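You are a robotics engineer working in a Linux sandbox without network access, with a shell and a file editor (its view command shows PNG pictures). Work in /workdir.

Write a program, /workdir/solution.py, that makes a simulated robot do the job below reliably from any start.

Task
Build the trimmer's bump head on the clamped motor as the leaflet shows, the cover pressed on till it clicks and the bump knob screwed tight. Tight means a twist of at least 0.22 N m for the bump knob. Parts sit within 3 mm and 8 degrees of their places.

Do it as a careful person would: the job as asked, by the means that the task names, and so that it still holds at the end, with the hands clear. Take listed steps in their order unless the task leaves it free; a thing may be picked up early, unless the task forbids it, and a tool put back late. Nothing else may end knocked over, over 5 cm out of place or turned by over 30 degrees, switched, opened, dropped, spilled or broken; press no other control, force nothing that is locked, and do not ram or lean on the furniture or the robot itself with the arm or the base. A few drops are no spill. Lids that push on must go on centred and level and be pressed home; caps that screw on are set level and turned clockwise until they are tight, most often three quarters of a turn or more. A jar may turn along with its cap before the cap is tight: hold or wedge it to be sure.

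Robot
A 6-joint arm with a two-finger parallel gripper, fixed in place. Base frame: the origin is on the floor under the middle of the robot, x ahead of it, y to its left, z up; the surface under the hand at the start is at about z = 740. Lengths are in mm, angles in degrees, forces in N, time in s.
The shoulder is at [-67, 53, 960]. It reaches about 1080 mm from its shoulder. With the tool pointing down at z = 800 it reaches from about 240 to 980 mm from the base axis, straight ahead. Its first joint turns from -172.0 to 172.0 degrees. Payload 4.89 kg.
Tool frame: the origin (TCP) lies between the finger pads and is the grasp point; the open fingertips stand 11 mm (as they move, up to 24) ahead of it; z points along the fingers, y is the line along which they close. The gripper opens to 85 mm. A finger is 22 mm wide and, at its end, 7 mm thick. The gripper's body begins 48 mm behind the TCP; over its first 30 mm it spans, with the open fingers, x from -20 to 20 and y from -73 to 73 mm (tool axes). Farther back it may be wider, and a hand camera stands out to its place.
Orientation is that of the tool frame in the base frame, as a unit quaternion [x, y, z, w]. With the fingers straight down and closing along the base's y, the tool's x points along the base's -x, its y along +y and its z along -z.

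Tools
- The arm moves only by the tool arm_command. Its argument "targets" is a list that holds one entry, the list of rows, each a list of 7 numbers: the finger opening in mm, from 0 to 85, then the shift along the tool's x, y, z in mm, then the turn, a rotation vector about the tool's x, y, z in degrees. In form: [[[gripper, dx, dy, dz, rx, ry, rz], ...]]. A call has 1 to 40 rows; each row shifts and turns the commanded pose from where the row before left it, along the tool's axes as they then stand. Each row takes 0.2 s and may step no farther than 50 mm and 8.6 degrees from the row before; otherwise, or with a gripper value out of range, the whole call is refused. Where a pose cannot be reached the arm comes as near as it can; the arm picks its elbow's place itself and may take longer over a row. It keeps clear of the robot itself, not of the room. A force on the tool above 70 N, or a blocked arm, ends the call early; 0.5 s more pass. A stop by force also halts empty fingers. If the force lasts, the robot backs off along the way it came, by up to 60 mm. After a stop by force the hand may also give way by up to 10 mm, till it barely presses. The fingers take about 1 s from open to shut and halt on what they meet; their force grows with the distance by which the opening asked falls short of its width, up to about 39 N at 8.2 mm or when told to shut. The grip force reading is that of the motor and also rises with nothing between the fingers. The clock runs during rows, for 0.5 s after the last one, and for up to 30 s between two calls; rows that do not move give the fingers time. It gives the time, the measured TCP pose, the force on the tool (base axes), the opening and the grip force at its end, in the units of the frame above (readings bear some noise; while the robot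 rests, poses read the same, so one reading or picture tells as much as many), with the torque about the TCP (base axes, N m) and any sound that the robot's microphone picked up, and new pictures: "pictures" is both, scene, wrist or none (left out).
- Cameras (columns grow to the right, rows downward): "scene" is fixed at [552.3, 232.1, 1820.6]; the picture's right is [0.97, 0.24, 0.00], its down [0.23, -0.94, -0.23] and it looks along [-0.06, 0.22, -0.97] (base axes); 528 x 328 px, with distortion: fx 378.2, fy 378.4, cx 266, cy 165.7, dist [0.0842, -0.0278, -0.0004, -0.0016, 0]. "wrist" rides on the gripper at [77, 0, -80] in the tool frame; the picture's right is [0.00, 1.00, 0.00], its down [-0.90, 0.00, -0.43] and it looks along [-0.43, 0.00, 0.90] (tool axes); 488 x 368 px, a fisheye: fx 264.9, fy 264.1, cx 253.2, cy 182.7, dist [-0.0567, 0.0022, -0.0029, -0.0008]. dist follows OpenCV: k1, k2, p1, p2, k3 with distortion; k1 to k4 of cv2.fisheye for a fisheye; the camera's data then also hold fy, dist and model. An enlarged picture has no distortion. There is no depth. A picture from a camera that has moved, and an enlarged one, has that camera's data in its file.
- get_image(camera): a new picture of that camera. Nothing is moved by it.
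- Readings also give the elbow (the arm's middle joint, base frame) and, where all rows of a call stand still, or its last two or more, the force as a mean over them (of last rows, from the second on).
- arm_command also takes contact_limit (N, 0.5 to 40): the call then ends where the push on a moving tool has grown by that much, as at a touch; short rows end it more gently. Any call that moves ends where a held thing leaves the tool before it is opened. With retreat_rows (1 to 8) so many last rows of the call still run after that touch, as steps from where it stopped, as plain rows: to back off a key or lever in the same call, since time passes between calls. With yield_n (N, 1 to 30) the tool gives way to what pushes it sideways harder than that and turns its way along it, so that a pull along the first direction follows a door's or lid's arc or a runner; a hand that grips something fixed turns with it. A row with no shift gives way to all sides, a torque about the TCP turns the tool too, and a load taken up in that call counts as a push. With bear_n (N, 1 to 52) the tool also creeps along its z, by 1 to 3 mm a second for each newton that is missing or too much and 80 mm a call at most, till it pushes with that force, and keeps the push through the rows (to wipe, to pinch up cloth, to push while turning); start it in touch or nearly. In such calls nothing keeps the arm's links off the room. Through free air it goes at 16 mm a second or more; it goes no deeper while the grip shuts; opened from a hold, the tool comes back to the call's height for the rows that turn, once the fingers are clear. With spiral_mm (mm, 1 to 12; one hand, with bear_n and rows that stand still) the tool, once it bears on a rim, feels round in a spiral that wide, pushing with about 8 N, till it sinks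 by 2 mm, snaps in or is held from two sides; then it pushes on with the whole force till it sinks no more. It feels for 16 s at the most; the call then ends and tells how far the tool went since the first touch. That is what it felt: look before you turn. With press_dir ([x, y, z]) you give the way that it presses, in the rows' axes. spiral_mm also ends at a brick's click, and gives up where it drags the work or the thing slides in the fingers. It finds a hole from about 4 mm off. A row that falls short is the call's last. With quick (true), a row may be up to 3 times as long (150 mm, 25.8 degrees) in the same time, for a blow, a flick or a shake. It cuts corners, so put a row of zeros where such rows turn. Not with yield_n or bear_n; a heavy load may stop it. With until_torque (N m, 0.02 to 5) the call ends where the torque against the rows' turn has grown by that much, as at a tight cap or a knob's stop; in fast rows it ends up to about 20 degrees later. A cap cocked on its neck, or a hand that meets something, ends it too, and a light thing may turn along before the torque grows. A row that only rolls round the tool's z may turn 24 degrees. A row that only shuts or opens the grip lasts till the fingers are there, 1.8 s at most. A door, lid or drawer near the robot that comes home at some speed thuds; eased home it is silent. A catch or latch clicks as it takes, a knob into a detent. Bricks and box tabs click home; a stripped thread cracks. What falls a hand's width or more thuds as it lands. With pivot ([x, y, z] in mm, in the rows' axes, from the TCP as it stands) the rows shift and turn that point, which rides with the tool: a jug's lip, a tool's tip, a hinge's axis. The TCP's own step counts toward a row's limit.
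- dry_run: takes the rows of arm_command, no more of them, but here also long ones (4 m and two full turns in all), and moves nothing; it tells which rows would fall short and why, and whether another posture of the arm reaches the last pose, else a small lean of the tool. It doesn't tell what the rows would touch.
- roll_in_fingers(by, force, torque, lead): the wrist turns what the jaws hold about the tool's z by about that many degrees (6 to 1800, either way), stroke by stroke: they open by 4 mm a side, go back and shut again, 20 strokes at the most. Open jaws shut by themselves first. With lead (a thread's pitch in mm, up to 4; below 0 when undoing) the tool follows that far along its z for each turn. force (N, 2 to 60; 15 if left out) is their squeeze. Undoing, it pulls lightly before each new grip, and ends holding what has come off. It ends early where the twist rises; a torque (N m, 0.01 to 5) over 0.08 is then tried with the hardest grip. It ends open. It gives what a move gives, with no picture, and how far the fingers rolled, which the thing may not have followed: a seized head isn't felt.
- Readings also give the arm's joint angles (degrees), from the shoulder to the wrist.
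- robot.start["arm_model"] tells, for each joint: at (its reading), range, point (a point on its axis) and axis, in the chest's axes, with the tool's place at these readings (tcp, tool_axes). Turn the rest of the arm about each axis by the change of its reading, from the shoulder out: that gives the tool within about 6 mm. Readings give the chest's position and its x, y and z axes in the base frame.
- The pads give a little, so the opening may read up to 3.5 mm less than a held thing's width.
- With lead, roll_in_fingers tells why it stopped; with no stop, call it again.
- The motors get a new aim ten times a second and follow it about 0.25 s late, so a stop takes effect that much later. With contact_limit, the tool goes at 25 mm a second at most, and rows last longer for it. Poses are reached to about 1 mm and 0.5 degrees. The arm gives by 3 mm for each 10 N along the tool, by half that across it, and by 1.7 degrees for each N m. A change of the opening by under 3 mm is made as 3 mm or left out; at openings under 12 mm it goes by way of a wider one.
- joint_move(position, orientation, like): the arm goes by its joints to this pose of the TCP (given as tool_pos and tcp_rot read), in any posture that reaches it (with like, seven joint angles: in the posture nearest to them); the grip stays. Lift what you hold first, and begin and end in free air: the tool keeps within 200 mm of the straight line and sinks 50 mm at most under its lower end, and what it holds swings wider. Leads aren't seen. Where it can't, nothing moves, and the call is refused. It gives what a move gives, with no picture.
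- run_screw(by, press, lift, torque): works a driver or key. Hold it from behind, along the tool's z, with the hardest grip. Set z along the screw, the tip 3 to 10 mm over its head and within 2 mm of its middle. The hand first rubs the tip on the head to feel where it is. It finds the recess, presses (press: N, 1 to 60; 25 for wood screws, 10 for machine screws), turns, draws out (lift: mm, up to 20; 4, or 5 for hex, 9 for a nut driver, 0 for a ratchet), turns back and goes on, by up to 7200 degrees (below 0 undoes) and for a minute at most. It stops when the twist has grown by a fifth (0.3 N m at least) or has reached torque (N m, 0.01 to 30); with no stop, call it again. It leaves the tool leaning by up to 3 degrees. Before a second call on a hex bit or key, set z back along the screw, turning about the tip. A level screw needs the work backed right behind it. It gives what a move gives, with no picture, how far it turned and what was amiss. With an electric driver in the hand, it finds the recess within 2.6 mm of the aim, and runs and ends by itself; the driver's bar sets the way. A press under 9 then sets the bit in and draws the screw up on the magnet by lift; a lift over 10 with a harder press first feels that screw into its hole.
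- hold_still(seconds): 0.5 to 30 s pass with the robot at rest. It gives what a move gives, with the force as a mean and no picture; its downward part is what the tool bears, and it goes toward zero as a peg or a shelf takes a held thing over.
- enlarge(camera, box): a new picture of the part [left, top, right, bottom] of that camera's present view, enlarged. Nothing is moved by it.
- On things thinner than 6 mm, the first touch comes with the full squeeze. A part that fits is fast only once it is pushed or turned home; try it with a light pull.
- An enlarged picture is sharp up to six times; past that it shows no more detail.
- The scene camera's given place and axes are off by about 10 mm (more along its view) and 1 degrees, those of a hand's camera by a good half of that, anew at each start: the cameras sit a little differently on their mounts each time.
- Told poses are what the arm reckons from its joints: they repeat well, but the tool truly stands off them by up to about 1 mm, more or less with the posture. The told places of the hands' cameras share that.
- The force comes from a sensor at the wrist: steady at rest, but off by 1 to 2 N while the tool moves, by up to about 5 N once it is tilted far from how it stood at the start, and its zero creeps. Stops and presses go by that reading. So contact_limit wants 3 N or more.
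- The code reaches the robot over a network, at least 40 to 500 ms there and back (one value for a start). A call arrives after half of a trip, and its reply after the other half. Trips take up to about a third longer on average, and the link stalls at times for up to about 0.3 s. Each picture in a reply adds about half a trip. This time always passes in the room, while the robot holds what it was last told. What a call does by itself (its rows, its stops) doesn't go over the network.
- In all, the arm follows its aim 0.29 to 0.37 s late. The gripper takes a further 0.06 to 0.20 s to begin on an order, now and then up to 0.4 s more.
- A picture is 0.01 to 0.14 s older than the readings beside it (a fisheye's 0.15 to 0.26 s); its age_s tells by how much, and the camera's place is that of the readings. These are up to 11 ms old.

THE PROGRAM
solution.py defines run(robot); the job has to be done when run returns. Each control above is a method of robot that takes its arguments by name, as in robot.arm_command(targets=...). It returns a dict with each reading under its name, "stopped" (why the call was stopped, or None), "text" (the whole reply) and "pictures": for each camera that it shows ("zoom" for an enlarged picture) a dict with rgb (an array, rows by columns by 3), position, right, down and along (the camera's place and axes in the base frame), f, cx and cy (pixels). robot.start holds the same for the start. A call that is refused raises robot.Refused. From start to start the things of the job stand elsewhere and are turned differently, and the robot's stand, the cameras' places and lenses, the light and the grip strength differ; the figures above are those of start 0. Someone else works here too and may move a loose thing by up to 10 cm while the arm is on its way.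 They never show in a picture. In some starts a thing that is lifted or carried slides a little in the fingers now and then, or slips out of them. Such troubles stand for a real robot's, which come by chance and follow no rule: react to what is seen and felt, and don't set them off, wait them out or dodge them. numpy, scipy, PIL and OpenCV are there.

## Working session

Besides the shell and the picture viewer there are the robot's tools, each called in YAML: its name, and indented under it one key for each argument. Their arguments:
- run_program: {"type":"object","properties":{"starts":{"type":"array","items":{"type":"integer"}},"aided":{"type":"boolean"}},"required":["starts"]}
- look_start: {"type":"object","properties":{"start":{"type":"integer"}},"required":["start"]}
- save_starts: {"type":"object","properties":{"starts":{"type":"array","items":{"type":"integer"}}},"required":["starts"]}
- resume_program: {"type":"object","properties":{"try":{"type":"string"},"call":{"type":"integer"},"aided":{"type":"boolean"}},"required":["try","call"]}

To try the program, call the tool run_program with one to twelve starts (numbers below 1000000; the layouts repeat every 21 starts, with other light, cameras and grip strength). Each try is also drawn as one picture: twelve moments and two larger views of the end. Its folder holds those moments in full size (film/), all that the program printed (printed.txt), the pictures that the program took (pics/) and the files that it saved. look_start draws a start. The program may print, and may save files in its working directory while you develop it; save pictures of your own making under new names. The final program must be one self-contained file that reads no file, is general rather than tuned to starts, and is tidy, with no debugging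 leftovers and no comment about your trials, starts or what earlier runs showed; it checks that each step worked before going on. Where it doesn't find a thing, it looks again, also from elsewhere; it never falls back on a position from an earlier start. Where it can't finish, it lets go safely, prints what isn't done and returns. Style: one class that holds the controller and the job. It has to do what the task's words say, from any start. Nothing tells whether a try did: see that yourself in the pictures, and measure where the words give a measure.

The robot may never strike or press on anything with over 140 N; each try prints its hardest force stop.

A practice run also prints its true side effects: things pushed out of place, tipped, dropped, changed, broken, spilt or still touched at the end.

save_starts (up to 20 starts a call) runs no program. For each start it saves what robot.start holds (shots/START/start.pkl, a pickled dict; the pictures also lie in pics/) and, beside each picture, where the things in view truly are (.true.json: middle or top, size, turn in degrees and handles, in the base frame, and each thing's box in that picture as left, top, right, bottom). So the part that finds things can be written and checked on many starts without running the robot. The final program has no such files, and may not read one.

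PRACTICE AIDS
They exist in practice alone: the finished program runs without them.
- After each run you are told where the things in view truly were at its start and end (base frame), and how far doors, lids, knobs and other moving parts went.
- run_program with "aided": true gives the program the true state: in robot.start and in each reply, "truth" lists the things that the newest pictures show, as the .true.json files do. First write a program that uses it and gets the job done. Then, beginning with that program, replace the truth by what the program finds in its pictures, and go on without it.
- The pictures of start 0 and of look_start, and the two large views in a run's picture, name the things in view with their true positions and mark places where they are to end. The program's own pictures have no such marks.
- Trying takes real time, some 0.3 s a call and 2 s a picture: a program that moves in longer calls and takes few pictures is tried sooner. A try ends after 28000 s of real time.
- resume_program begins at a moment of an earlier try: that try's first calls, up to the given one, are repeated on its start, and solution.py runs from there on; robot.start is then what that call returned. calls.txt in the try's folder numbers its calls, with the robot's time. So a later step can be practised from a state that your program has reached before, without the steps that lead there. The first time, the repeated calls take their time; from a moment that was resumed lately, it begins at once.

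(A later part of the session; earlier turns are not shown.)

```bash
cd /workdir && cat -n dev/job.py | sed -n 520,1000p
```

```text
   520	                slopes = np.array([misses(values + 0.01 * e) - miss for e in np.eye(len(values))]).T / 0.01
   521	                w = weight / (max(0.5, span / 5) ** 2 + miss ** 2) / 4
   522	                values = values - np.linalg.solve(slopes.T * w @ slopes + np.diag(prior), slopes.T @ (w * miss) + prior * values)
   523	        quality = float(np.mean((weight > 0.1) * (np.abs(misses(values)) < 1.3)))
   524	        return unpack(values), quality
   525	
   526	    def spans(self, view, pose, doubt):
   527	        """Search widths in pixels for a fit that begins up to doubt mm off."""
   528	        scale = view['f'] / np.linalg.norm(self.camera(view)[:3, 3] - pose[:3, 3])
   529	        return [span for span in (18, 12, 8, 5, 3) if span < doubt * scale] + [2]
   530	
   531	    def best_fit(self, view, kind, starts, spread, doubt, **options):
   532	        fits = [self.fit([view], kind, pose, spread, self.spans(view, pose, doubt), **options) for pose in starts]
   533	        return max(fits, key=lambda fit: fit[1])
   534	
   535	    def turned(self, kind, pose, turns=(0, -5, 5, -10, 10)):
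   536	        return [pose @ self.frame(turn=(0, 0, turn)) for turn in (turns if self.shapes[kind]['period'] else (0,))]
   537	
   538	    def spot(self, view, kind, centre, half, count, likely=lambda pose: True):
   539	        """The merit and pose of the best match for a part that stands near the centre."""
   540	        aloft = float(centre[2] > TABLE + 20)
   541	        spread = (2, 2, 3 * aloft, 4 * aloft, 4 * aloft, 4 if self.shapes[kind]['period'] else 0)
   542	        places = [(score, pose) for score, pose in self.search(view, kind, centre, half, count) if score > 0.2 and likely(pose)]
   543	        best = 0.0, None
   544	        for score, pose in places[:4]:
   545	            pose, quality = self.best_fit(view, kind, self.turned(kind, pose), spread, 2.5 + aloft)
   546	            best = max(best, (score + quality, pose), key=lambda match: match[0])
   547	        return best
   548	
   549	    # ---------------------------------------------------------------- surveying the table
   550	
   551	    def park(self, side):
   552	        """Swings the arm out of the scene camera's view of the work."""
   553	        eye = self.camera_frame(self.robot.start['pictures']['scene'])
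   554	        middle = eye[:3, 3] + eye[:3, 2] * (TABLE - eye[2, 3]) / eye[2, 2]
   555	        away = 1 if self.wrap(self.bearing(middle) - self.bearing(eye[:3, 3])) > 0 else -1
   556	        angle = self.bearing(middle) + 50 * away * side
   557	        place = self.shoulder + self.apply(self.frame(turn=(0, 0, angle)), (ELBOW_ROOM, 0, 0))
   558	        self.lift(max(1.0, TRAVEL - self.tool[2, 3]))
   559	        self.move(self.upright((*place[:2], TABLE + 300), angle))
   560	        return middle
   561	
   562	    def find_motor(self):
   563	        for side in (1, -1):
   564	            middle = self.park(side)
   565	            view = self.overview()
   566	            score, pose = self.search(view, 'motor', middle, 450)[0]
   567	            pose, quality = self.fit([view], 'motor', pose, (3, 3, 0, 0, 0, 4))
   568	            if score > 0.5:
   569	                self.motor = pose
   570	                return view
   571	        raise RuntimeError('the motor was not found')
   572	
   573	    def find_leaflet(self, view):
   574	        yaws = self.yaw_of(self.motor) + np.arange(-45, 46, 1.5)
   575	        score, pose = self.search(view, 'leaflet', self.apply(self.motor, (0, 250, 0)), 250, yaws=yaws)[0]
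   576	        self.leaflet = pose if score > 0.65 else None
   577	
   578	    def calibrate(self):
   579	        """Measures the motor's pose and the hand camera's true mount from views all round the motor."""
   580	        self.jaws(85)
   581	        hand, views = self.hand_points(85), []
   582	        for twist, distance, lean in ((0, 260, -10), (30, 230, 0), (70, 230, 0), (115, 225, 0), (90, 260, -25),
   583	                                      (0, 230, -25), (-60, 230, 0), (-115, 225, 0), (-90, 260, 20), (0, 190, 10)):
   584	            goal = self.look_pose(self.apply(self.motor, (0, 0, 45)), twist, distance, lean)
   585	            if not self.reachable(goal) or self.clearance(goal, hand) < 12:
   586	                continue
   587	            self.travel(goal)
   588	            view = self.close_up(self.apply(self.motor, (0, 0, 15)), 90 if views else 130)
   589	            if not views:
   590	                yaws = self.yaw_of(self.motor) + np.arange(-6, 7, 2)
   591	                self.motor = self.search(view, 'motor', self.motor[:3, 3], 60, yaws=yaws)[0][1]
   592	            views.append(view)
   593	            self.refine_motor(views, (16, 10, 6, 3))
   594	            if len(views) > 1:
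   595	                views.append(self.close_up(self.apply(self.motor, (0, 0, 90)), 30))
   596	        quality = self.refine_motor(views, (5, 3, 2, 2)) if len(views) > 6 else 0
   597	        if quality < 0.6:
   598	            raise RuntimeError('the motor could not be measured')
   599	
   600	    def refine_motor(self, views, spans):
   601	        self.motor[2, 3] = TABLE
   602	        self.motor, quality = self.fit(views, 'motor', self.motor, (8, 8, 0.2, 0, 0, 2), spans,
   603	                                       mount_spread=(5, 5, 5, 0.6, 0.6, 0.6))
   604	        return quality
   605	
   606	    def prepare(self):
   607	        view = self.find_motor()
   608	        self.find_leaflet(view)
   609	        seen = self.motor.copy()
   610	        self.calibrate()
   611	        self.mounts['scene'] = self.inv(view['told']) @ self.motor @ self.inv(seen) @ view['told']
   612	        self.fit([view], 'motor', self.motor, (0,) * 6, (5, 3, 2), mount_spread=(10, 10, 20, 0.5, 0.5, 1))
   613	        self.find_leaflet(view)
   614	        self.take_stock(view, self.motor[:3, 3], 500)
   615	        self.find_clutter(view)
   616	
   617	    def missing(self, kind):
   618	        return sum(name == kind for name, _ in STEPS) > sum(part['kind'] == kind for part in self.loose + self.built)
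   619	
   620	    def take_stock(self, view, centre, half):
   621	        """Looks on the table round the centre for the parts whose places are not known."""
   622	        centre = (*centre[:2], TABLE)
   623	        points, odd, strange = self.table_map(view, centre, half + 100)
   624	        for kind, size in PARTS.items():
   625	            def likely(pose):
   626	                away = np.hypot(*np.moveaxis(points[..., :2] - pose[:2, 3], 2, 0)) - size['radius']
   627	                body, ring = (away < 0) & (strange > 5), (away > 10) & (away < 22)
   628	                if self.room(pose[None, :3, 3])[0] < 0.5 * size['radius'] or body.sum() <= 0.5 * (away < 0).sum():
   629	                    return False
   630	                if np.hypot(*(pose[:3, 3] - self.shoulder)[:2]) < ELBOW_ROOM - 70:
   631	                    return False
   632	                around = strange[ring][self.room(points[ring]) > 6]
   633	                return np.sum((around > 0) & (around < 7)) > 0.6 * len(around) and np.median(odd[body], axis=0) @ size['tint'] >= 0
   634	
   635	            while self.missing(kind):
   636	                merit, pose = self.spot(view, kind, centre, half, 60, likely)
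   637	                if merit < 1.05:
   638	                    break
   639	                self.loose.append(dict(kind=kind, pose=pose))
   640	
   641	    def find_clutter(self, view):
   642	        """Maps the large things on the table that are no part of the job."""
   643	        points, _, strange = self.table_map(view, self.motor[:3, 3], 650)
   644	        _, labels, stats, _ = cv2.connectedComponentsWithStats(cv2.erode(np.uint8(strange > 9), np.ones((3, 3))))
   645	        points = points[(labels > 0) & (stats[labels, cv2.CC_STAT_AREA] > 1000)]
   646	        for z in (0, 20, 45, 80, 110):
   647	            rays = self.camera(view)[:3, 3] - points
   648	            points = points[self.room(points + z * rays / rays[:, 2:]) > 15]
   649	        self.clutter = cKDTree(points[:, :2]) if len(points) else None
   650	
   651	    def scan(self, place):
   652	        view = self.go_and_look((*place[:2], TABLE), 310, 200)
   653	        if view:
   654	            self.take_stock(view, place, 170)
   655	
   656	    def look_on_head(self, kind, seat):
   657	        """Looks for a part that has stuck above its seat."""
   658	        view = self.go_and_look(self.apply(self.motor, (0, 0, 85)), 200, 85)
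   659	        heights = np.arange(seat[2, 3], TABLE + SHAFT_TIP, 5)
   660	        merit, pose = max((self.spot(view, kind, (*seat[:2, 3], z), 8, 1) for z in heights), key=lambda match: match[0])
   661	        if merit > 1.1:
   662	            self.loose.append(dict(kind=kind, pose=pose))
   663	
   664	    def find(self, kind, seat):
   665	        """A loose part of this kind: looked for where it last was, then all over the table."""
   666	        last = self.motor[:3, 3] if self.last_place is None else self.last_place
   667	        places = self.apply(self.motor, [(x, y, 0) for x in range(-400, 401, 200) for y in (-230, -50, 130)])
   668	        looks = [lambda: self.scan(last)]
   669	        if self.last_place is not None and np.hypot(*(last - seat[:3, 3])[:2]) < 60:
   670	            looks.append(lambda: self.look_on_head(kind, seat))
   671	        looks += [lambda side=side: self.survey(side) for side in (1, -1)]
   672	        looks += [lambda place=place: self.scan(place) for place in sorted(places, key=lambda p: np.linalg.norm(p - last))]
   673	        for look in [lambda: None] + looks:
   674	            look()
   675	            for part in self.loose:
   676	                if part['kind'] == kind:
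   677	                    return part
   678	        raise RuntimeError(f'the {kind} was not found')
   679	
   680	    def survey(self, side):
   681	        self.park(side)
   682	        self.take_stock(self.overview(), self.motor[:3, 3], 520)
   683	
   684	    # ---------------------------------------------------------------- taking a part
   685	
   686	    def grips(self, kind):
   687	        """Ways to hold a part: the TCP's pose in its frame, the width held, and whether it can be fitted so."""
   688	        part = PARTS[kind]
   689	        if kind == 'housing':
   690	            holds = [(self.frame(turn=(0, 0, at + side)) @ self.frame((0, 45.1, 0), (0, 0, flip)), part['width'], True)
   691	                     for at in range(-45, 46, 15) for side in (0, 180) for flip in (0, 180)]
   692	        elif kind == 'eyelet':
   693	            holds = [(self.frame(turn=(0, 0, at)), part['width'] if at % 180 else 17.0, at % 180 > 0) for at in range(0, 360, 90)]
   694	        else:
   695	            holds = [(self.frame(turn=(0, 0, at)), part['width'], True) for at in range(0, 360, 10)]
   696	        for place, width, proper in holds:
   697	            for lean in (0, 7, -7, 14, -14, 20, -20, 26, -26, 34, -34, 42, -42):
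   698	                sink = 11 * np.sin(np.radians(abs(lean))) if kind in ('collar', 'cover') else 5 * np.sin(np.radians(abs(lean)))
   699	                tips = self.upright((0, 0, part['tips'] + sink), 0) @ self.frame(turn=(0, lean, 0))
   700	                pose = place @ tips @ self.frame((0.15 * lean, 0, -self.reach(width)))
   701	                yield dict(pose=pose, width=width, wide=part['wide'] + width - part['width'], lean=lean,
   702	                           proper=proper and not (kind == 'knob' and lean))
   703	
   704	    def plan_grip(self, part):
   705	        best, hands = (np.inf, None), {}
   706	        for grip in self.grips(part['kind']):
   707	            T = part['pose'] @ grip['pose']
   708	            cost = 0.4 * abs(grip['lean']) + 0.02 * abs(self.twist(T)) + 12 * (not grip['proper'])
   709	            if cost < best[0] and self.reachable(T):
   710	                if grip['wide'] not in hands:
   711	                    hands[grip['wide']] = self.hand_points(grip['wide'])
   712	                room = self.clearance(T, hands[grip['wide']], part)
   713	                cost += 0.3 * max(0, 15 - room) + 4 * max(0, 4 - room)
   714	                best = min(best, (cost, dict(grip, room=room)), key=lambda item: item[0])
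   715	        if best[1] is None:
   716	            raise RuntimeError(f'the {part["kind"]} is out of reach')
   717	        return best[1]
   718	
   719	    def middle(self, kind, pose):
   720	        return self.apply(pose, (0, 0, PARTS[kind]['height'] / 2))
   721	
   722	    def sight(self, part, doubt):
   723	        """Measures a loose part anew with the hand's camera; false if it is not where it was thought to be."""
   724	        kind, before = part['kind'], part['pose']
   725	        view = self.close_up(self.middle(kind, before), PARTS[kind]['radius'] + doubt + 6)
   726	        merit, pose = self.spot(view, kind, before[:3, 3], doubt, 3)
   727	        if merit < 0.95:
   728	            return False
   729	        turn = self.wrap(self.yaw_of(pose) - self.yaw_of(before), self.shapes[kind]['period'] or 1e-9)
   730	        part['pose'] = pose @ self.frame(turn=(0, 0, self.yaw_of(before) + turn - self.yaw_of(pose)))
   731	        return True
   732	
   733	    def approach(self, part):
   734	        """Brings the open fingers right over a part, looking on the way; returns the grip, or None if it is gone."""
   735	        size, near = PARTS[part['kind']], False
   736	        for _ in range(6):
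   737	            grip, before = self.plan_grip(part), part['pose']
   738	            self.jaws(grip['wide'])
   739	            goal = self.raised(before @ grip['pose'], (size['height'] + 10 if near else 70) - size['tips'])
   740	            self.travel(goal, **(dict(contact_limit=8) if near else {}))
   741	            if not self.sight(part, 10 if near else 22):
   742	                break
   743	            if near and self.apart(before, part['pose']) < 3:
   744	                return grip
   745	            near = self.apart(before, part['pose']) < 15
   746	        return None
   747	
   748	    def holding(self):
   749	        return abs(self.state['finger_gap'] - self.held['width']) < 3.2 and 'left the tool' not in str(self.state['stopped'])
   750	
   751	    def squared(self, kind, in_hand):
   752	        """The pose in the fingers once their pads have centred and squared the part."""
   753	        if kind == 'housing':
   754	            return in_hand
   755	        place, axis, side = in_hand[:3, 3] * (1, 0, 1), in_hand[:3, 2] * (1, 0, 1), in_hand[:3, 0]
   756	        if kind == 'eyelet':
   757	            side = side * ((0, 1, 0) if abs(side[1]) > 0.7 else (1, 0, 1))
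   758	        T = self.frame(place)
   759	        T[:3, :3] = Rotation.align_vectors([axis, side], [(0, 0, 1), (1, 0, 0)], [1000, 1])[0].as_matrix()
   760	        return T
   761	
   762	    def measure_held(self):
   763	        """Measures how the part lies in the fingers; false if it is not seen there."""
   764	        kind, in_hand = self.held['kind'], self.held['in_hand']
   765	        view = self.close_up(self.middle(kind, self.tool @ in_hand), PARTS[kind]['radius'] + 12)
   766	        spread = (1.5, 0.5, 1, 1, 2, 1.5) if kind == 'housing' else (1.5, 0, 1, 0, 2, 0)
   767	        options = dict(axes=self.tool, others=self.head())
   768	        starts = self.turned(kind, self.tool @ in_hand, (0, -4, 4) if kind == 'housing' else (0,))
   769	        pose, quality = self.best_fit(view, kind, starts, spread, 2.0, **options)
   770	        if quality < self.held.get('quality', 0.6) - 0.15:
   771	            starts = [self.tool @ self.frame((x, 0, z), (0, turn, 0)) @ in_hand
   772	                      for x in (-3, 0, 3) for z in (-3, 0, 3, 6) for turn in (-8, 0, 8)]
   773	            slid = self.best_fit(view, kind, starts, spread, 2.0, **options)
   774	            pose, quality = slid if slid[1] > quality + 0.1 else (pose, quality)
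   775	        self.held.update(in_hand=self.inv(self.tool) @ pose, quality=quality)
   776	        return quality > 0.25
   777	
   778	    def pick(self, part):
   779	        """Tries once to take hold of a loose part and lift it."""
   780	        kind = part['kind']
   781	        grip = self.approach(part)
   782	        self.loose, self.last_place = [other for other in self.loose if other is not part], part['pose'][:3, 3]
   783	        if grip is None:
   784	            return False
   785	        goal = part['pose'] @ grip['pose']
   786	        self.settle(self.raised(goal, self.tool[2, 3] - goal[2, 3]))
   787	        self.move(goal, 4.0, contact_limit=6)
   788	        if self.tool[2, 3] < goal[2, 3] + 2.5 and abs(self.jaws(0) - grip['width']) < 3.2:
   789	            self.held = dict(grip, kind=kind, in_hand=self.squared(kind, self.inv(self.tool) @ part['pose']))
   790	            on_head = self.apart(part['pose'], self.motor) < 55 and part['pose'][2, 3] > TABLE + 20
   791	            self.lift(TABLE + SHAFT_TIP + 8 - part['pose'][2, 3] if on_head else 25, 8.0)
   792	            return self.measure_held()
   793	        self.jaws(grip['wide'])
   794	        self.lift(60, 10.0)
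   795	        return False
   796	
   797	    def let_go(self, rise=50):
   798	        """Takes the load off, opens the fingers a little and draws them up."""
   799	        push = self.state['contact_force'][2]
   800	        if push > 3:
   801	            self.lift(0.3 * (push - 2), 1.0)
   802	        held, self.held = self.held, None
   803	        self.last_place = (self.tool @ held['in_hand'])[:3, 3]
   804	        self.jaws(held['width'] + (5 if held['kind'] == 'eyelet' else 9))
   805	        self.lift(rise, 10.0)
   806	
   807	    def poses_for(self, place, period):
   808	        """Tool poses that put the held part at this place, the handiest first."""
   809	        hand = self.hand_points(self.held['width'] + 9)
   810	        poses = [place @ self.frame(turn=(0, 0, turn)) @ self.inv(self.held['in_hand']) for turn in np.arange(0, 360, period or 10)]
   811	        return sorted(poses, key=lambda T: 1000 * (not self.reachable(self.raised(T, 70))) + abs(self.twist(T))
   812	                      + 10 * max(0, -self.clearance(self.raised(T, 45), hand)))
   813	
   814	    def set_down(self):
   815	        """Stands the held part on a free place near the motor."""
   816	        kind = self.held['kind']
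   817	        places = self.apply(self.motor, [(x, y, 0) for x in range(-300, 301, 20) for y in range(-160, 61, 20)])
   818	        room = np.minimum(self.room(places), PARTS[kind]['radius'] + 70)
   819	        far = np.linalg.norm((places - self.shoulder)[:, :2], axis=1)
   820	        way = np.linalg.norm(places - self.tool[:3, 3], axis=1)
   821	        place = self.frame(places[np.argmax(room - np.maximum(0, far - 800) - 0.02 * way)], (0, 0, 0))
   822	        goal = self.poses_for(place, 0)[0]
   823	        heading = self.yaw_of(goal @ self.held['in_hand'])
   824	        self.travel(self.raised(goal, 25))
   825	        self.lift(-34, 1.5, contact_limit=5)
   826	        self.let_go()
   827	        self.loose.append(dict(kind=kind, pose=place @ self.frame(turn=(0, 0, heading))))
   828	
   829	    # ---------------------------------------------------------------- fitting a part
   830	
   831	    def height_over(self, seat):
   832	        return (self.tool @ self.held['in_hand'])[2, 3] - seat[2, 3]
   833	
   834	    def hover(self, seat):
   835	        """Holds the part level over its seat; returns the seat, turned as the part is, or None if it is not seen."""
   836	        kind = self.held['kind']
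   837	        seat = self.poses_for(seat, self.shapes[kind]['period'])[0] @ self.held['in_hand']
   838	        over = self.raised(seat, self.motor[2, 3] + (92 if kind == 'eyelet' else SHAFT_TIP + 6) - seat[2, 3])
   839	        self.travel(self.raised(over @ self.inv(self.held['in_hand']), 8))
   840	        if not self.measure_held():
   841	            return None
   842	        self.settle(over @ self.inv(self.held['in_hand']))
   843	        return seat
   844	
   845	    def lower(self, seat, slack):
   846	        """Lowers the held part by touch, feeling round where it catches; true once it is seen down on its seat."""
   847	        ring = [(radius * np.cos(angle), radius * np.sin(angle), 0) for radius, count in ((0.7, 6), (1.4, 8))
   848	                for angle in np.arange(count) * 2 * np.pi / count]
   849	        centre, tries = seat, [(0, 0, 0)] * 2 + ring
   850	        while tries:
   851	            shift, before = tries.pop(0), self.height_over(seat)
   852	            goal = self.frame(shift) @ centre @ self.inv(self.held['in_hand'])
   853	            if len(tries) <= len(ring):
   854	                self.lift(2.5, 2.5)
   855	                self.settle(self.raised(goal, before + 2.5))
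   856	            self.move(self.raised(goal, -4), 1.2, contact_limit=4.5)
   857	            if self.height_over(seat) < slack:
   858	                self.measure_held()
   859	                pose = self.tool @ self.held['in_hand']
   860	                return self.height_over(seat) < slack and self.apart(pose, seat) < 2.5 and pose[2, 2] > np.cos(np.radians(6))
   861	            if self.height_over(seat) < before - 4:
   862	                centre, tries = self.frame(shift) @ centre, [(0, 0, 0)] + ring
   863	        return False
   864	
   865	    def press_cover(self):
   866	        """Presses the cover down till it clicks."""
   867	        for _ in range(16):
   868	            self.lift(-1.5, 0.5)
   869	            if any(sound in str(self.state.get('heard')) for sound in ('snap', 'click')):
   870	                return True
   871	            if self.state['contact_force'][2] > 48:
   872	                break
   873	        return False
   874	
   875	    def screw_knob(self, seat):
   876	        """Starts the knob on its thread, then turns it stroke by stroke till it is down and tight."""
   877	        pivot = [float(v) for v in self.held['in_hand'][:2, 3]] + [0.0]
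   878	        self.send([[0] * 6] * 3, bear_n=5)
   879	        self.send([[0, 0, 0, 0, 0, 8]] * 16, bear_n=5, until_torque=KNOB_TORQUE, pivot=pivot)
   880	        self.let_go(rise=0.1)
   881	        grip = self.upright((*seat[:2, 3], seat[2, 3] + PARTS['knob']['tips'] + self.reach(46)), self.bearing(seat[:3, 3]))
   882	        for _ in range(8):
   883	            self.jaws(60)
   884	            self.settle(self.raised(grip, np.clip(self.tool[2, 3] - 0.8 - grip[2, 3], 0, 8)))
   885	            self.state = self.robot.roll_in_fingers(by=720, force=20, torque=KNOB_TORQUE, lead=KNOB_PITCH)
   886	            self.opening = self.state['finger_gap']
   887	            if self.state['stopped'] and self.knob_is_tight(grip):
   888	                self.lift(50, 10.0)
   889	                return True
   890	        self.lift(50, 10.0)
   891	        return False
   892	
   893	    def knob_is_tight(self, grip):
   894	        """Turns the knob on in small steps with the hardest grip and reads the twist that it bears."""
   895	        self.settle(grip)
   896	        zero, twists = np.mean([self.twist_felt() for _ in range(2)]), []
   897	        self.jaws(0)
   898	        for _ in range(10):
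   899	            self.send([[0, 0, 0, 0, 0, 1]] * 2)
   900	            twists = sorted(twists + [self.twist_felt() - zero for _ in range(5)])
   901	            if twists[-4] > KNOB_TORQUE:
   902	                break
   903	        self.jaws(60)
   904	        return twists[-4] > KNOB_TORQUE
   905	
   906	    def inspect(self, kind, seat):
   907	        """The part's measured pose if it is seen at its seat, else None."""
   908	        spread = (1, 1, 1, 1, 1, 2 if self.shapes[kind]['period'] else 0)
   909	        for twist in (0, 70, -70):
   910	            view = self.go_and_look(self.middle(kind, seat), 200, PARTS[kind]['radius'] + 10, twist)
   911	            pose, quality = self.best_fit(view, kind, self.turned(kind, seat, (0, -4, 4)), spread, 2.0, others=self.head())
   912	            if quality > 0.35 and np.linalg.norm((pose - seat)[:3, 3]) < 2.8:
   913	                return pose
   914	        return None
   915	
   916	    def put_on(self, kind, seat):
   917	        """Fits the held part and lets it go; false if it would not go home."""
   918	        for _ in range(2):
   919	            place = self.hover(seat)
   920	            if place is None:
   921	                break
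   922	            if self.lower(place, dict(cover=5, knob=10).get(kind, 3)):
   923	                if kind == 'knob':
   924	                    return self.screw_knob(seat)
   925	                if kind != 'cover' or self.press_cover():
   926	                    self.let_go()
   927	                    return True
   928	            self.lift(self.motor[2, 3] + SHAFT_TIP + 8 - seat[2, 3] - self.height_over(seat), 5.0)
   929	        return False
   930	
   931	    def install(self, kind, seat):
   932	        for _ in range(10):
   933	            done = False
   934	            try:
   935	                if self.held:
   936	                    self.set_down()
   937	                done = self.pick(self.find(kind, seat)) and self.held['proper'] and self.put_on(kind, seat)
   938	            except InterruptedError as trouble:
   939	                print(f'Trouble with the {kind}: {trouble}.')
   940	                self.lift(max(20.0, TRAVEL - self.tool[2, 3]), 10.0)
   941	            fell_home = kind not in ('cover', 'knob') and not self.held and np.hypot(*(self.last_place - seat[:3, 3])[:2]) < 30
   942	            pose = self.inspect(kind, seat) if done or fell_home else None
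   943	            if pose is not None:
   944	                self.built.append(dict(kind=kind, pose=pose))
   945	                self.last_place = None
   946	                return
   947	        raise RuntimeError(f'the {kind} could not be fitted')
   948	
   949	    def seat_of(self, kind, place):
   950	        if kind in ('eyelet', 'cover'):
   951	            housing = self.built[0]['pose']
   952	            return self.frame((*housing[:2, 3], self.motor[2, 3]), (0, 0, self.yaw_of(housing))) @ self.frame(place)
   953	        return self.motor @ self.frame(place)
   954	
   955	    def build(self):
   956	        try:
   957	            self.prepare()
   958	            for kind, place in STEPS:
   959	                self.install(kind, self.seat_of(kind, place))
   960	        except (RuntimeError, InterruptedError, self.robot.Refused) as trouble:
   961	            print(f'Stopped: {trouble}. Not done:', ', '.join(kind for kind, _ in STEPS[len(self.built):]))
   962	            if self.held:
   963	                self.set_down()
   964	        self.lift(max(20.0, TRAVEL + 30 - self.tool[2, 3]), 20.0)
   965	
   966	
   967	def run(robot):
   968	    BumpHeadBuilder(robot).build()
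```

```bash
cd /workdir && cat dev/dbg3.py && cat dev/off.py && cat dev/raw.py && cat mont.py && nproc
```

```text
import pickle, os, time, traceback
NAMES = dict(housing='spool housing', eyelet='line eyelet', spring='coil spring', collar='thrust collar', spool='wound spool', cover='housing cover', knob='bump knob')
LOG = []
def say(*a):
    with open('log.txt', 'a') as f: print(*a, file=f)
class Spy:
    def __init__(s, robot, n=0): s.r = robot; s.n = n; s.start = robot.start; s.Refused = robot.Refused; s.last_truth = None
    def __getattr__(s, name):
        f = getattr(s.r, name)
        def g(**k):
            s.n += 1
            out = f(**k)
            if out.get('truth') is not None: s.last_truth = out['truth']
            if 'tool_pos' in out and (out['stopped'] or out.get('heard') or name == 'roll_in_fingers' or 'short' in out['text']):
                extra = [l for l in out['text'].split('\n') if not l.startswith(('time', 'tool', 'tcp', 'contact', 'torque', 'finger', 'joint', 'elbow', 'chest', 'truth', 'mean'))]
                say('      #%d' % s.n, [e[:150].split(';')[0].replace('the force on the tool changed by as much as was asked', 'touch') for e in extra], out['tool_pos'], 'F', out['contact_force'], 'gap', out['finger_gap'])
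            return out
        return g
def fmt(T):
    return '[%.1f %.1f %.1f | %.1f %.1f %.1f]' % (*T[:3, 3], *BumpHeadBuilder.turn_of(T))
class Dev(BumpHeadBuilder):
    k = 0; tag = ''; depth = 0
    def log(self, *a):
        s = self.state
        say('%6.1f #%d' % (s['time_s'], self.robot.n), '  ' * self.depth, *a, '| z %.1f' % s['tool_pos'][2], 'gap', s['finger_gap'])
    def true(self, kind, near):
        T = [t for t in self.robot.last_truth or [] if t['name'] == NAMES.get(kind)]
        if not T: return ''
        t = min(T, key=lambda t: np.linalg.norm(np.array(t['centre']) - near))
        return 'true-est %s tilt %s yaw %s' % (np.round(np.array(t['centre']) - near, 1).tolist(), t['tilt'], t['yaw'])
    def make_view(self, picture, camera):
        v = super().make_view(picture, camera)
        self.k += 1; v['id'] = self.k
        d = dict(v, image=None, rgb=np.asarray(picture['rgb']), mounts=dict(self.mounts), tag=self.tag, motor=self.motor, leaflet=self.leaflet, clutter=None if self.clutter is None else self.clutter.data[::3], loose=self.loose, built=self.built, held=self.held, last_place=self.last_place, opening=self.opening, truth=self.robot.last_truth, call=self.robot.n, shoulder=self.shoulder, lens=self.lens)
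        pickle.dump(d, open('view_%03d.pkl' % self.k, 'wb'))
        return v
    def draw(self, view, kind, pose, others=(), text=''):
        if view['image'].shape[1] > 600: return
        im = (255 * (view['image'][..., ::-1] / 255) ** 0.75).astype(np.uint8).copy()
        if pose is not None:
            e = self.seen_edges(view, kind, pose, others)
            for p in self.project(view, self.apply(pose, e[:, :3])):
                cv2.circle(im, tuple(int(v * 16) for v in p), 12, (0, 255, 0), -1, cv2.LINE_AA, 4)
        cv2.putText(im, text, (4, 480), 0, 0.5, (255, 255, 0))
        cv2.imwrite('fit_%03d_%s_%s.jpg' % (view['id'], kind, self.tag), im)
    def refine_motor(self, views, spans):
        q = super().refine_motor(views, spans)
        if spans[0] == 5: self.log('motor q %.2f' % q, len(views), 'mount', fmt(self.mounts['wrist']), 'at', fmt(self.motor))
        return q
    def best_fit(self, view, kind, starts, *a, **k):
        P, q = super().best_fit(view, kind, starts, *a, **k)
        if self.tag != 'spot':
            self.draw(view, kind, P, k.get('others', ()), 'q %.2f' % q)
            ax = k.get('axes', starts[0]); S = self.tool @ self.held['in_hand'] if self.held else starts[0]
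            self.log(self.tag, kind, 'v%d' % view['id'], 'q %.2f' % q, 'n', len(starts), 'moved', fmt(self.inv(ax) @ P @ self.inv(S) @ ax), self.true(kind, self.middle(kind, P)))
        return P, q
    def spot(self, view, kind, centre, *a, **k):
        tag, self.tag = self.tag, 'spot'
        m, P = super().spot(view, kind, centre, *a, **k)
        self.tag = tag
        self.draw(view, kind, P, (), 'm %.2f' % m)
        self.log('spot', tag, kind, 'v%d' % view['id'], 'm %.2f' % m, *(() if P is None else (fmt(P), 'off %.1f' % np.hypot(*(P[:2, 3] - centre[:2])), self.true(kind, self.middle(kind, P)))))
        return m, P
    def plan_grip(self, part):
        g = super().plan_grip(part)
        if g['lean'] or g['room'] < 10 or not g['proper']:
            self.log('grip', part['kind'], 'twist %.0f lean %d room %.1f proper %s' % (self.twist(part['pose'] @ g['pose']), g['lean'], g['room'], g['proper']))
        return g
    def lower(self, seat, *a):
        r = super().lower(seat, *a)
        self.log('lowered', self.held['kind'], r, fmt(self.inv(seat) @ self.tool @ self.held['in_hand']))
        return r
    def twist_felt(self):
        r = super().twist_felt(); LOG.append(r); return r
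    def knob_is_tight(self, g):
        del LOG[:]; r = super().knob_is_tight(g); self.log('tight', r, LOG); return r
    def find_leaflet(self, view):
        super().find_leaflet(view); self.log('leaflet', None if self.leaflet is None else fmt(self.inv(self.motor) @ self.leaflet))
def traced(name):
    def g(self, *a, **k):
        tag, self.tag = self.tag, name
        self.depth += 1
        try:
            r = getattr(super(Traced, self), name)(*a, **k)
        finally:
            self.depth -= 1; self.tag = tag
        if name not in ('sight', 'measure_held', 'hover', 'inspect', 'pick', 'take_stock') or r is False or (r is None and name != 'take_stock'):
            self.log(name, *[x for x in a if isinstance(x, str)], '->', r if r is None or isinstance(r, (bool, np.bool_)) else 'ok')
        return r
    return g
class Traced(Dev): pass
for _n in ('take_stock', 'survey', 'scan', 'look_on_head', 'sight', 'measure_held', 'pick', 'set_down', 'hover', 'press_cover', 'screw_knob', 'inspect', 'install'):
    if hasattr(Dev, _n): setattr(Traced, _n, traced(_n))
def run(robot):
    b = Traced(Spy(robot))
    try:
        b.build()
        print('built', len(b.built))
    except Exception:
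        print(traceback.format_exc())
import sys, pickle, glob, time
sys.path.insert(0, 'dev')
from job import *
import job
N = dict(housing='spool housing', eyelet='line eyelet', spring='coil spring', collar='thrust collar', spool='wound spool', cover='housing cover', knob='bump knob')
class R: pass
def load(path):
    d = pickle.load(open(path, 'rb'))
    n = int(path.split('start')[1].split('/')[0]) % 21
    r = R(); r.start = pickle.load(open(f'shots/{n if n < 20 else 0}/start.pkl', 'rb')); b = BumpHeadBuilder(r)
    b.mounts = d['mounts']; b.motor = d['motor']; b.leaflet = d['leaflet']; b.loose = d['loose']; b.built = d['built']; b.held = d['held']
    d['image'] = cv2.GaussianBlur(d['rgb'].astype(np.float32), (0, 0), 0.7)
    return b, d
def truth(d):
    return [(k, t) for t in d['truth'] for k in N if N[k] == t['name']]
def overviews():
    for p in sorted(glob.glob('runs/01[56]_start*')):
        b, v = load(p + '/view_001.pkl')
        d2 = pickle.load(open(p + '/view_002.pkl', 'rb'))
        b.motor = d2['motor']; v['truth'] = d2['truth']
        b.find_leaflet(v)
        yield p[-2:], b, v
import sys, pickle, cv2, numpy as np
sys.path.insert(0,'.')
from mont import mont
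ims=[]
for a in sys.argv[3:]:
    run,k=a.split(':')
    import glob
    p=sorted(glob.glob('runs/*_start%s'%run))[-1] if '_' not in run else 'runs/'+run
    f=glob.glob('%s/fit_%03d_*'%(p,int(k)))
    d=pickle.load(open('%s/view_%03d.pkl'%(p,int(k)),'rb'))
    raw=(255*(d['rgb'][...,::-1]/255)**0.75).astype(np.uint8).copy()
    if 'r' in sys.argv[2]: cv2.putText(raw,a,(3,14),0,0.5,(0,255,255),1); ims.append(raw)
    if 'f' in sys.argv[2] and f: im=cv2.imread(f[-1]); cv2.putText(im,a+' '+f[-1].split('/')[-1][8:-4],(3,14),0,0.5,(0,255,255),1); ims.append(im)
mont(ims,'v/a.png',int(sys.argv[1]))
import sys, cv2, numpy as np
def mont(files, out, cols=2, scale=1.0, label=True):
    ims=[cv2.imread(f) if isinstance(f,str) else f for f in files]
    ims=[cv2.resize(i,None,fx=scale,fy=scale,interpolation=cv2.INTER_CUBIC) for i in ims]
    h=max(i.shape[0] for i in ims); w=max(i.shape[1] for i in ims)
    rows=(len(ims)+cols-1)//cols
    M=np.zeros((rows*h,cols*w,3),np.uint8)
    for k,i in enumerate(ims):
        if label and isinstance(files[k],str):
            cv2.putText(i,files[k].replace('/pics','').replace('runs/','').replace('.png',''),(3,12),0,0.4,(0,255,255),1)
        M[(k//cols)*h:(k//cols)*h+i.shape[0],(k%cols)*w:(k%cols)*w+i.shape[1]]=i
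    cv2.imwrite(out,M)
if __name__=='__main__':
    mont(sys.argv[4:],sys.argv[1],int(sys.argv[2]),float(sys.argv[3]))
2
```

```bash
cd /workdir && cat -n dev/job.py | sed -n 226,302p; grep -n "def measure_held" -A22 dev/job_v1.py
```

```text
   226	    # ---------------------------------------------------------------- motion
   227	
   228	    def send(self, rows, **options):
   229	        rows = [[self.opening] + [float(v) for v in row] for row in rows]
   230	        for first in range(0, len(rows), 40):
   231	            self.state = self.robot.arm_command(targets=[rows[first:first + 40]], **options)
   232	            if self.held and not self.holding():
   233	                self.last_place, self.held = (self.tool @ self.held['in_hand'])[:3, 3], None
   234	                raise InterruptedError('the part slipped out of the fingers')
   235	            if self.state['stopped']:
   236	                break
   237	        return self.state['stopped']
   238	
   239	    def path(self, start, goal, step=40.0):
   240	        """Poses on the direct way, kept off the robot's body and turning so that the last joint stays in its range."""
   241	        ends = np.array([start[:3, 3], goal[:3, 3]]) - self.shoulder
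   242	        nearest = min(ELBOW_ROOM, *np.hypot(ends[:, 0], ends[:, 1]))
   243	
   244	        def points(count):
   245	            line = np.linspace(*ends, count + 1)
   246	            line[:, :2] *= np.maximum(1, nearest / np.hypot(line[:, :1], line[:, 1:2]))
   247	            return self.shoulder + line
   248	
   249	        tilts = [self.tilt_of(-T[:3, 2]) for T in (start, goal)]
   250	        heading = self.bearing(start[:3, 3]) + self.twist(start)
   251	        spin = self.twist(goal) - self.twist(start) + self.wrap(self.bearing(goal[:3, 3]) - self.bearing(start[:3, 3]))
   252	        length = 40 * np.linalg.norm(np.diff(points(40), axis=0), axis=1).max()
   253	        count = int(max(length / step, (abs(spin) + np.linalg.norm(tilts[1] - tilts[0])) / 8.2)) + 1
   254	        return [self.frame(point, tilts[0] + share * (tilts[1] - tilts[0])) @ self.upright((0, 0, 0), heading + share * spin)
   255	                for point, share in zip(points(count), np.linspace(0, 1, count + 1))]
   256	
   257	    def move(self, goal, step=40.0, **options):
   258	        path = self.path(self.tool, goal, step)
   259	        steps = [self.inv(a) @ b for a, b in zip(path, path[1:])]
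   260	        return self.send([[*s[:3, 3], *self.turn_of(s)] for s in steps], **options)
   261	
   262	    def lift(self, height, step=40.0, **options):
   263	        return self.move(self.raised(self.tool, height), step, **options)
   264	
   265	    def travel(self, goal, **options):
   266	        """Goes to the goal over everything that stands between, with whatever the hand holds."""
   267	        if self.apart(self.tool, goal) > 25 or abs(self.twist(self.tool) - self.twist(goal)) > 20:
   268	            points = self.hand_points(self.state['finger_gap'])
   269	            if self.held:
   270	                points = np.vstack([points, self.apply(self.held['in_hand'], self.shapes[self.held['kind']]['edges'][:, :3])])
   271	            for height in TRAVEL + np.arange(0, 200, 15):
   272	                ends = [self.raised(T, max(0.0, height - T[2, 3])) for T in (self.tool, goal)]
   273	                if min(self.clearance(T, points) for T in self.path(*ends, 15)[1:-1] or ends) > 8:
   274	                    break
   275	            if ends[0][2, 3] > self.tool[2, 3] + 2:
   276	                self.move(ends[0])
   277	            self.move(ends[1])
   278	        for _ in range(3):
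   279	            if np.linalg.norm((self.tool - goal)[:3, 3]) < 1.5 and np.linalg.norm(self.turn_of(self.inv(self.tool) @ goal)) < 1:
   280	                return
   281	            if self.move(goal, 25.0, **options):
   282	                break
   283	        if np.linalg.norm((self.tool - goal)[:3, 3]) > 5:
   284	            raise InterruptedError('the arm did not get where it was sent')
   285	
   286	    def settle(self, goal):
   287	        """Homes in on the goal; the small hops carry the joints through their dead band."""
   288	        for attempt in range(7):
   289	            self.move(self.raised(goal, 1.2 * (attempt % 2)))
   290	            if self.apart(self.tool, goal) < 0.25 + 0.03 * attempt:
   291	                break
   292	
   293	    def jaws(self, opening):
   294	        if opening != self.opening:
   295	            self.opening = float(opening)
   296	            self.send([[0] * 6])
   297	        return self.state['finger_gap']
   298	
   299	    def twist_felt(self):
   300	        self.state = self.robot.hold_still(seconds=0.5)
   301	        return self.state['torque'][2]
   302	
652:    def measure_held(self):
653-        """Measures how the part lies in the fingers; false if it is not seen there."""
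654-        kind = self.held['kind']
655-        pose = self.tool @ self.held['in_hand']
656-        view = self.close_up(self.middle(kind, pose), PARTS[kind]['radius'] + 10)
657-        pose, quality = self.best_fit(view, kind, self.turned(kind, pose, (0, -4, 4)), (1.5, 0.5, 1, 1, 2, 1.5), 2.0,
658-                                      axes=self.tool, others=self.head())
659-        self.held['in_hand'] = self.inv(self.tool) @ pose
660-        return quality > 0.35
661-
662-    def pick(self, part):
663-        grip = self.approach(part)
664-        if grip is None:
665-            self.loose = [other for other in self.loose if other is not part]
666-            return False
667-        goal = part['pose'] @ grip['pose']
668-        self.settle(self.raised(goal, self.tool[2, 3] - goal[2, 3]))
669-        self.lift(goal[2, 3] - self.tool[2, 3], 4.0, contact_limit=6)
670-        if self.tool[2, 3] < goal[2, 3] + 2.5:
671-            self.jaws(0)
672-            self.held = dict(grip, kind=part['kind'], in_hand=self.inv(self.tool) @ part['pose'])
673-            if self.holding():
674-                self.loose = [other for other in self.loose if other is not part]
```

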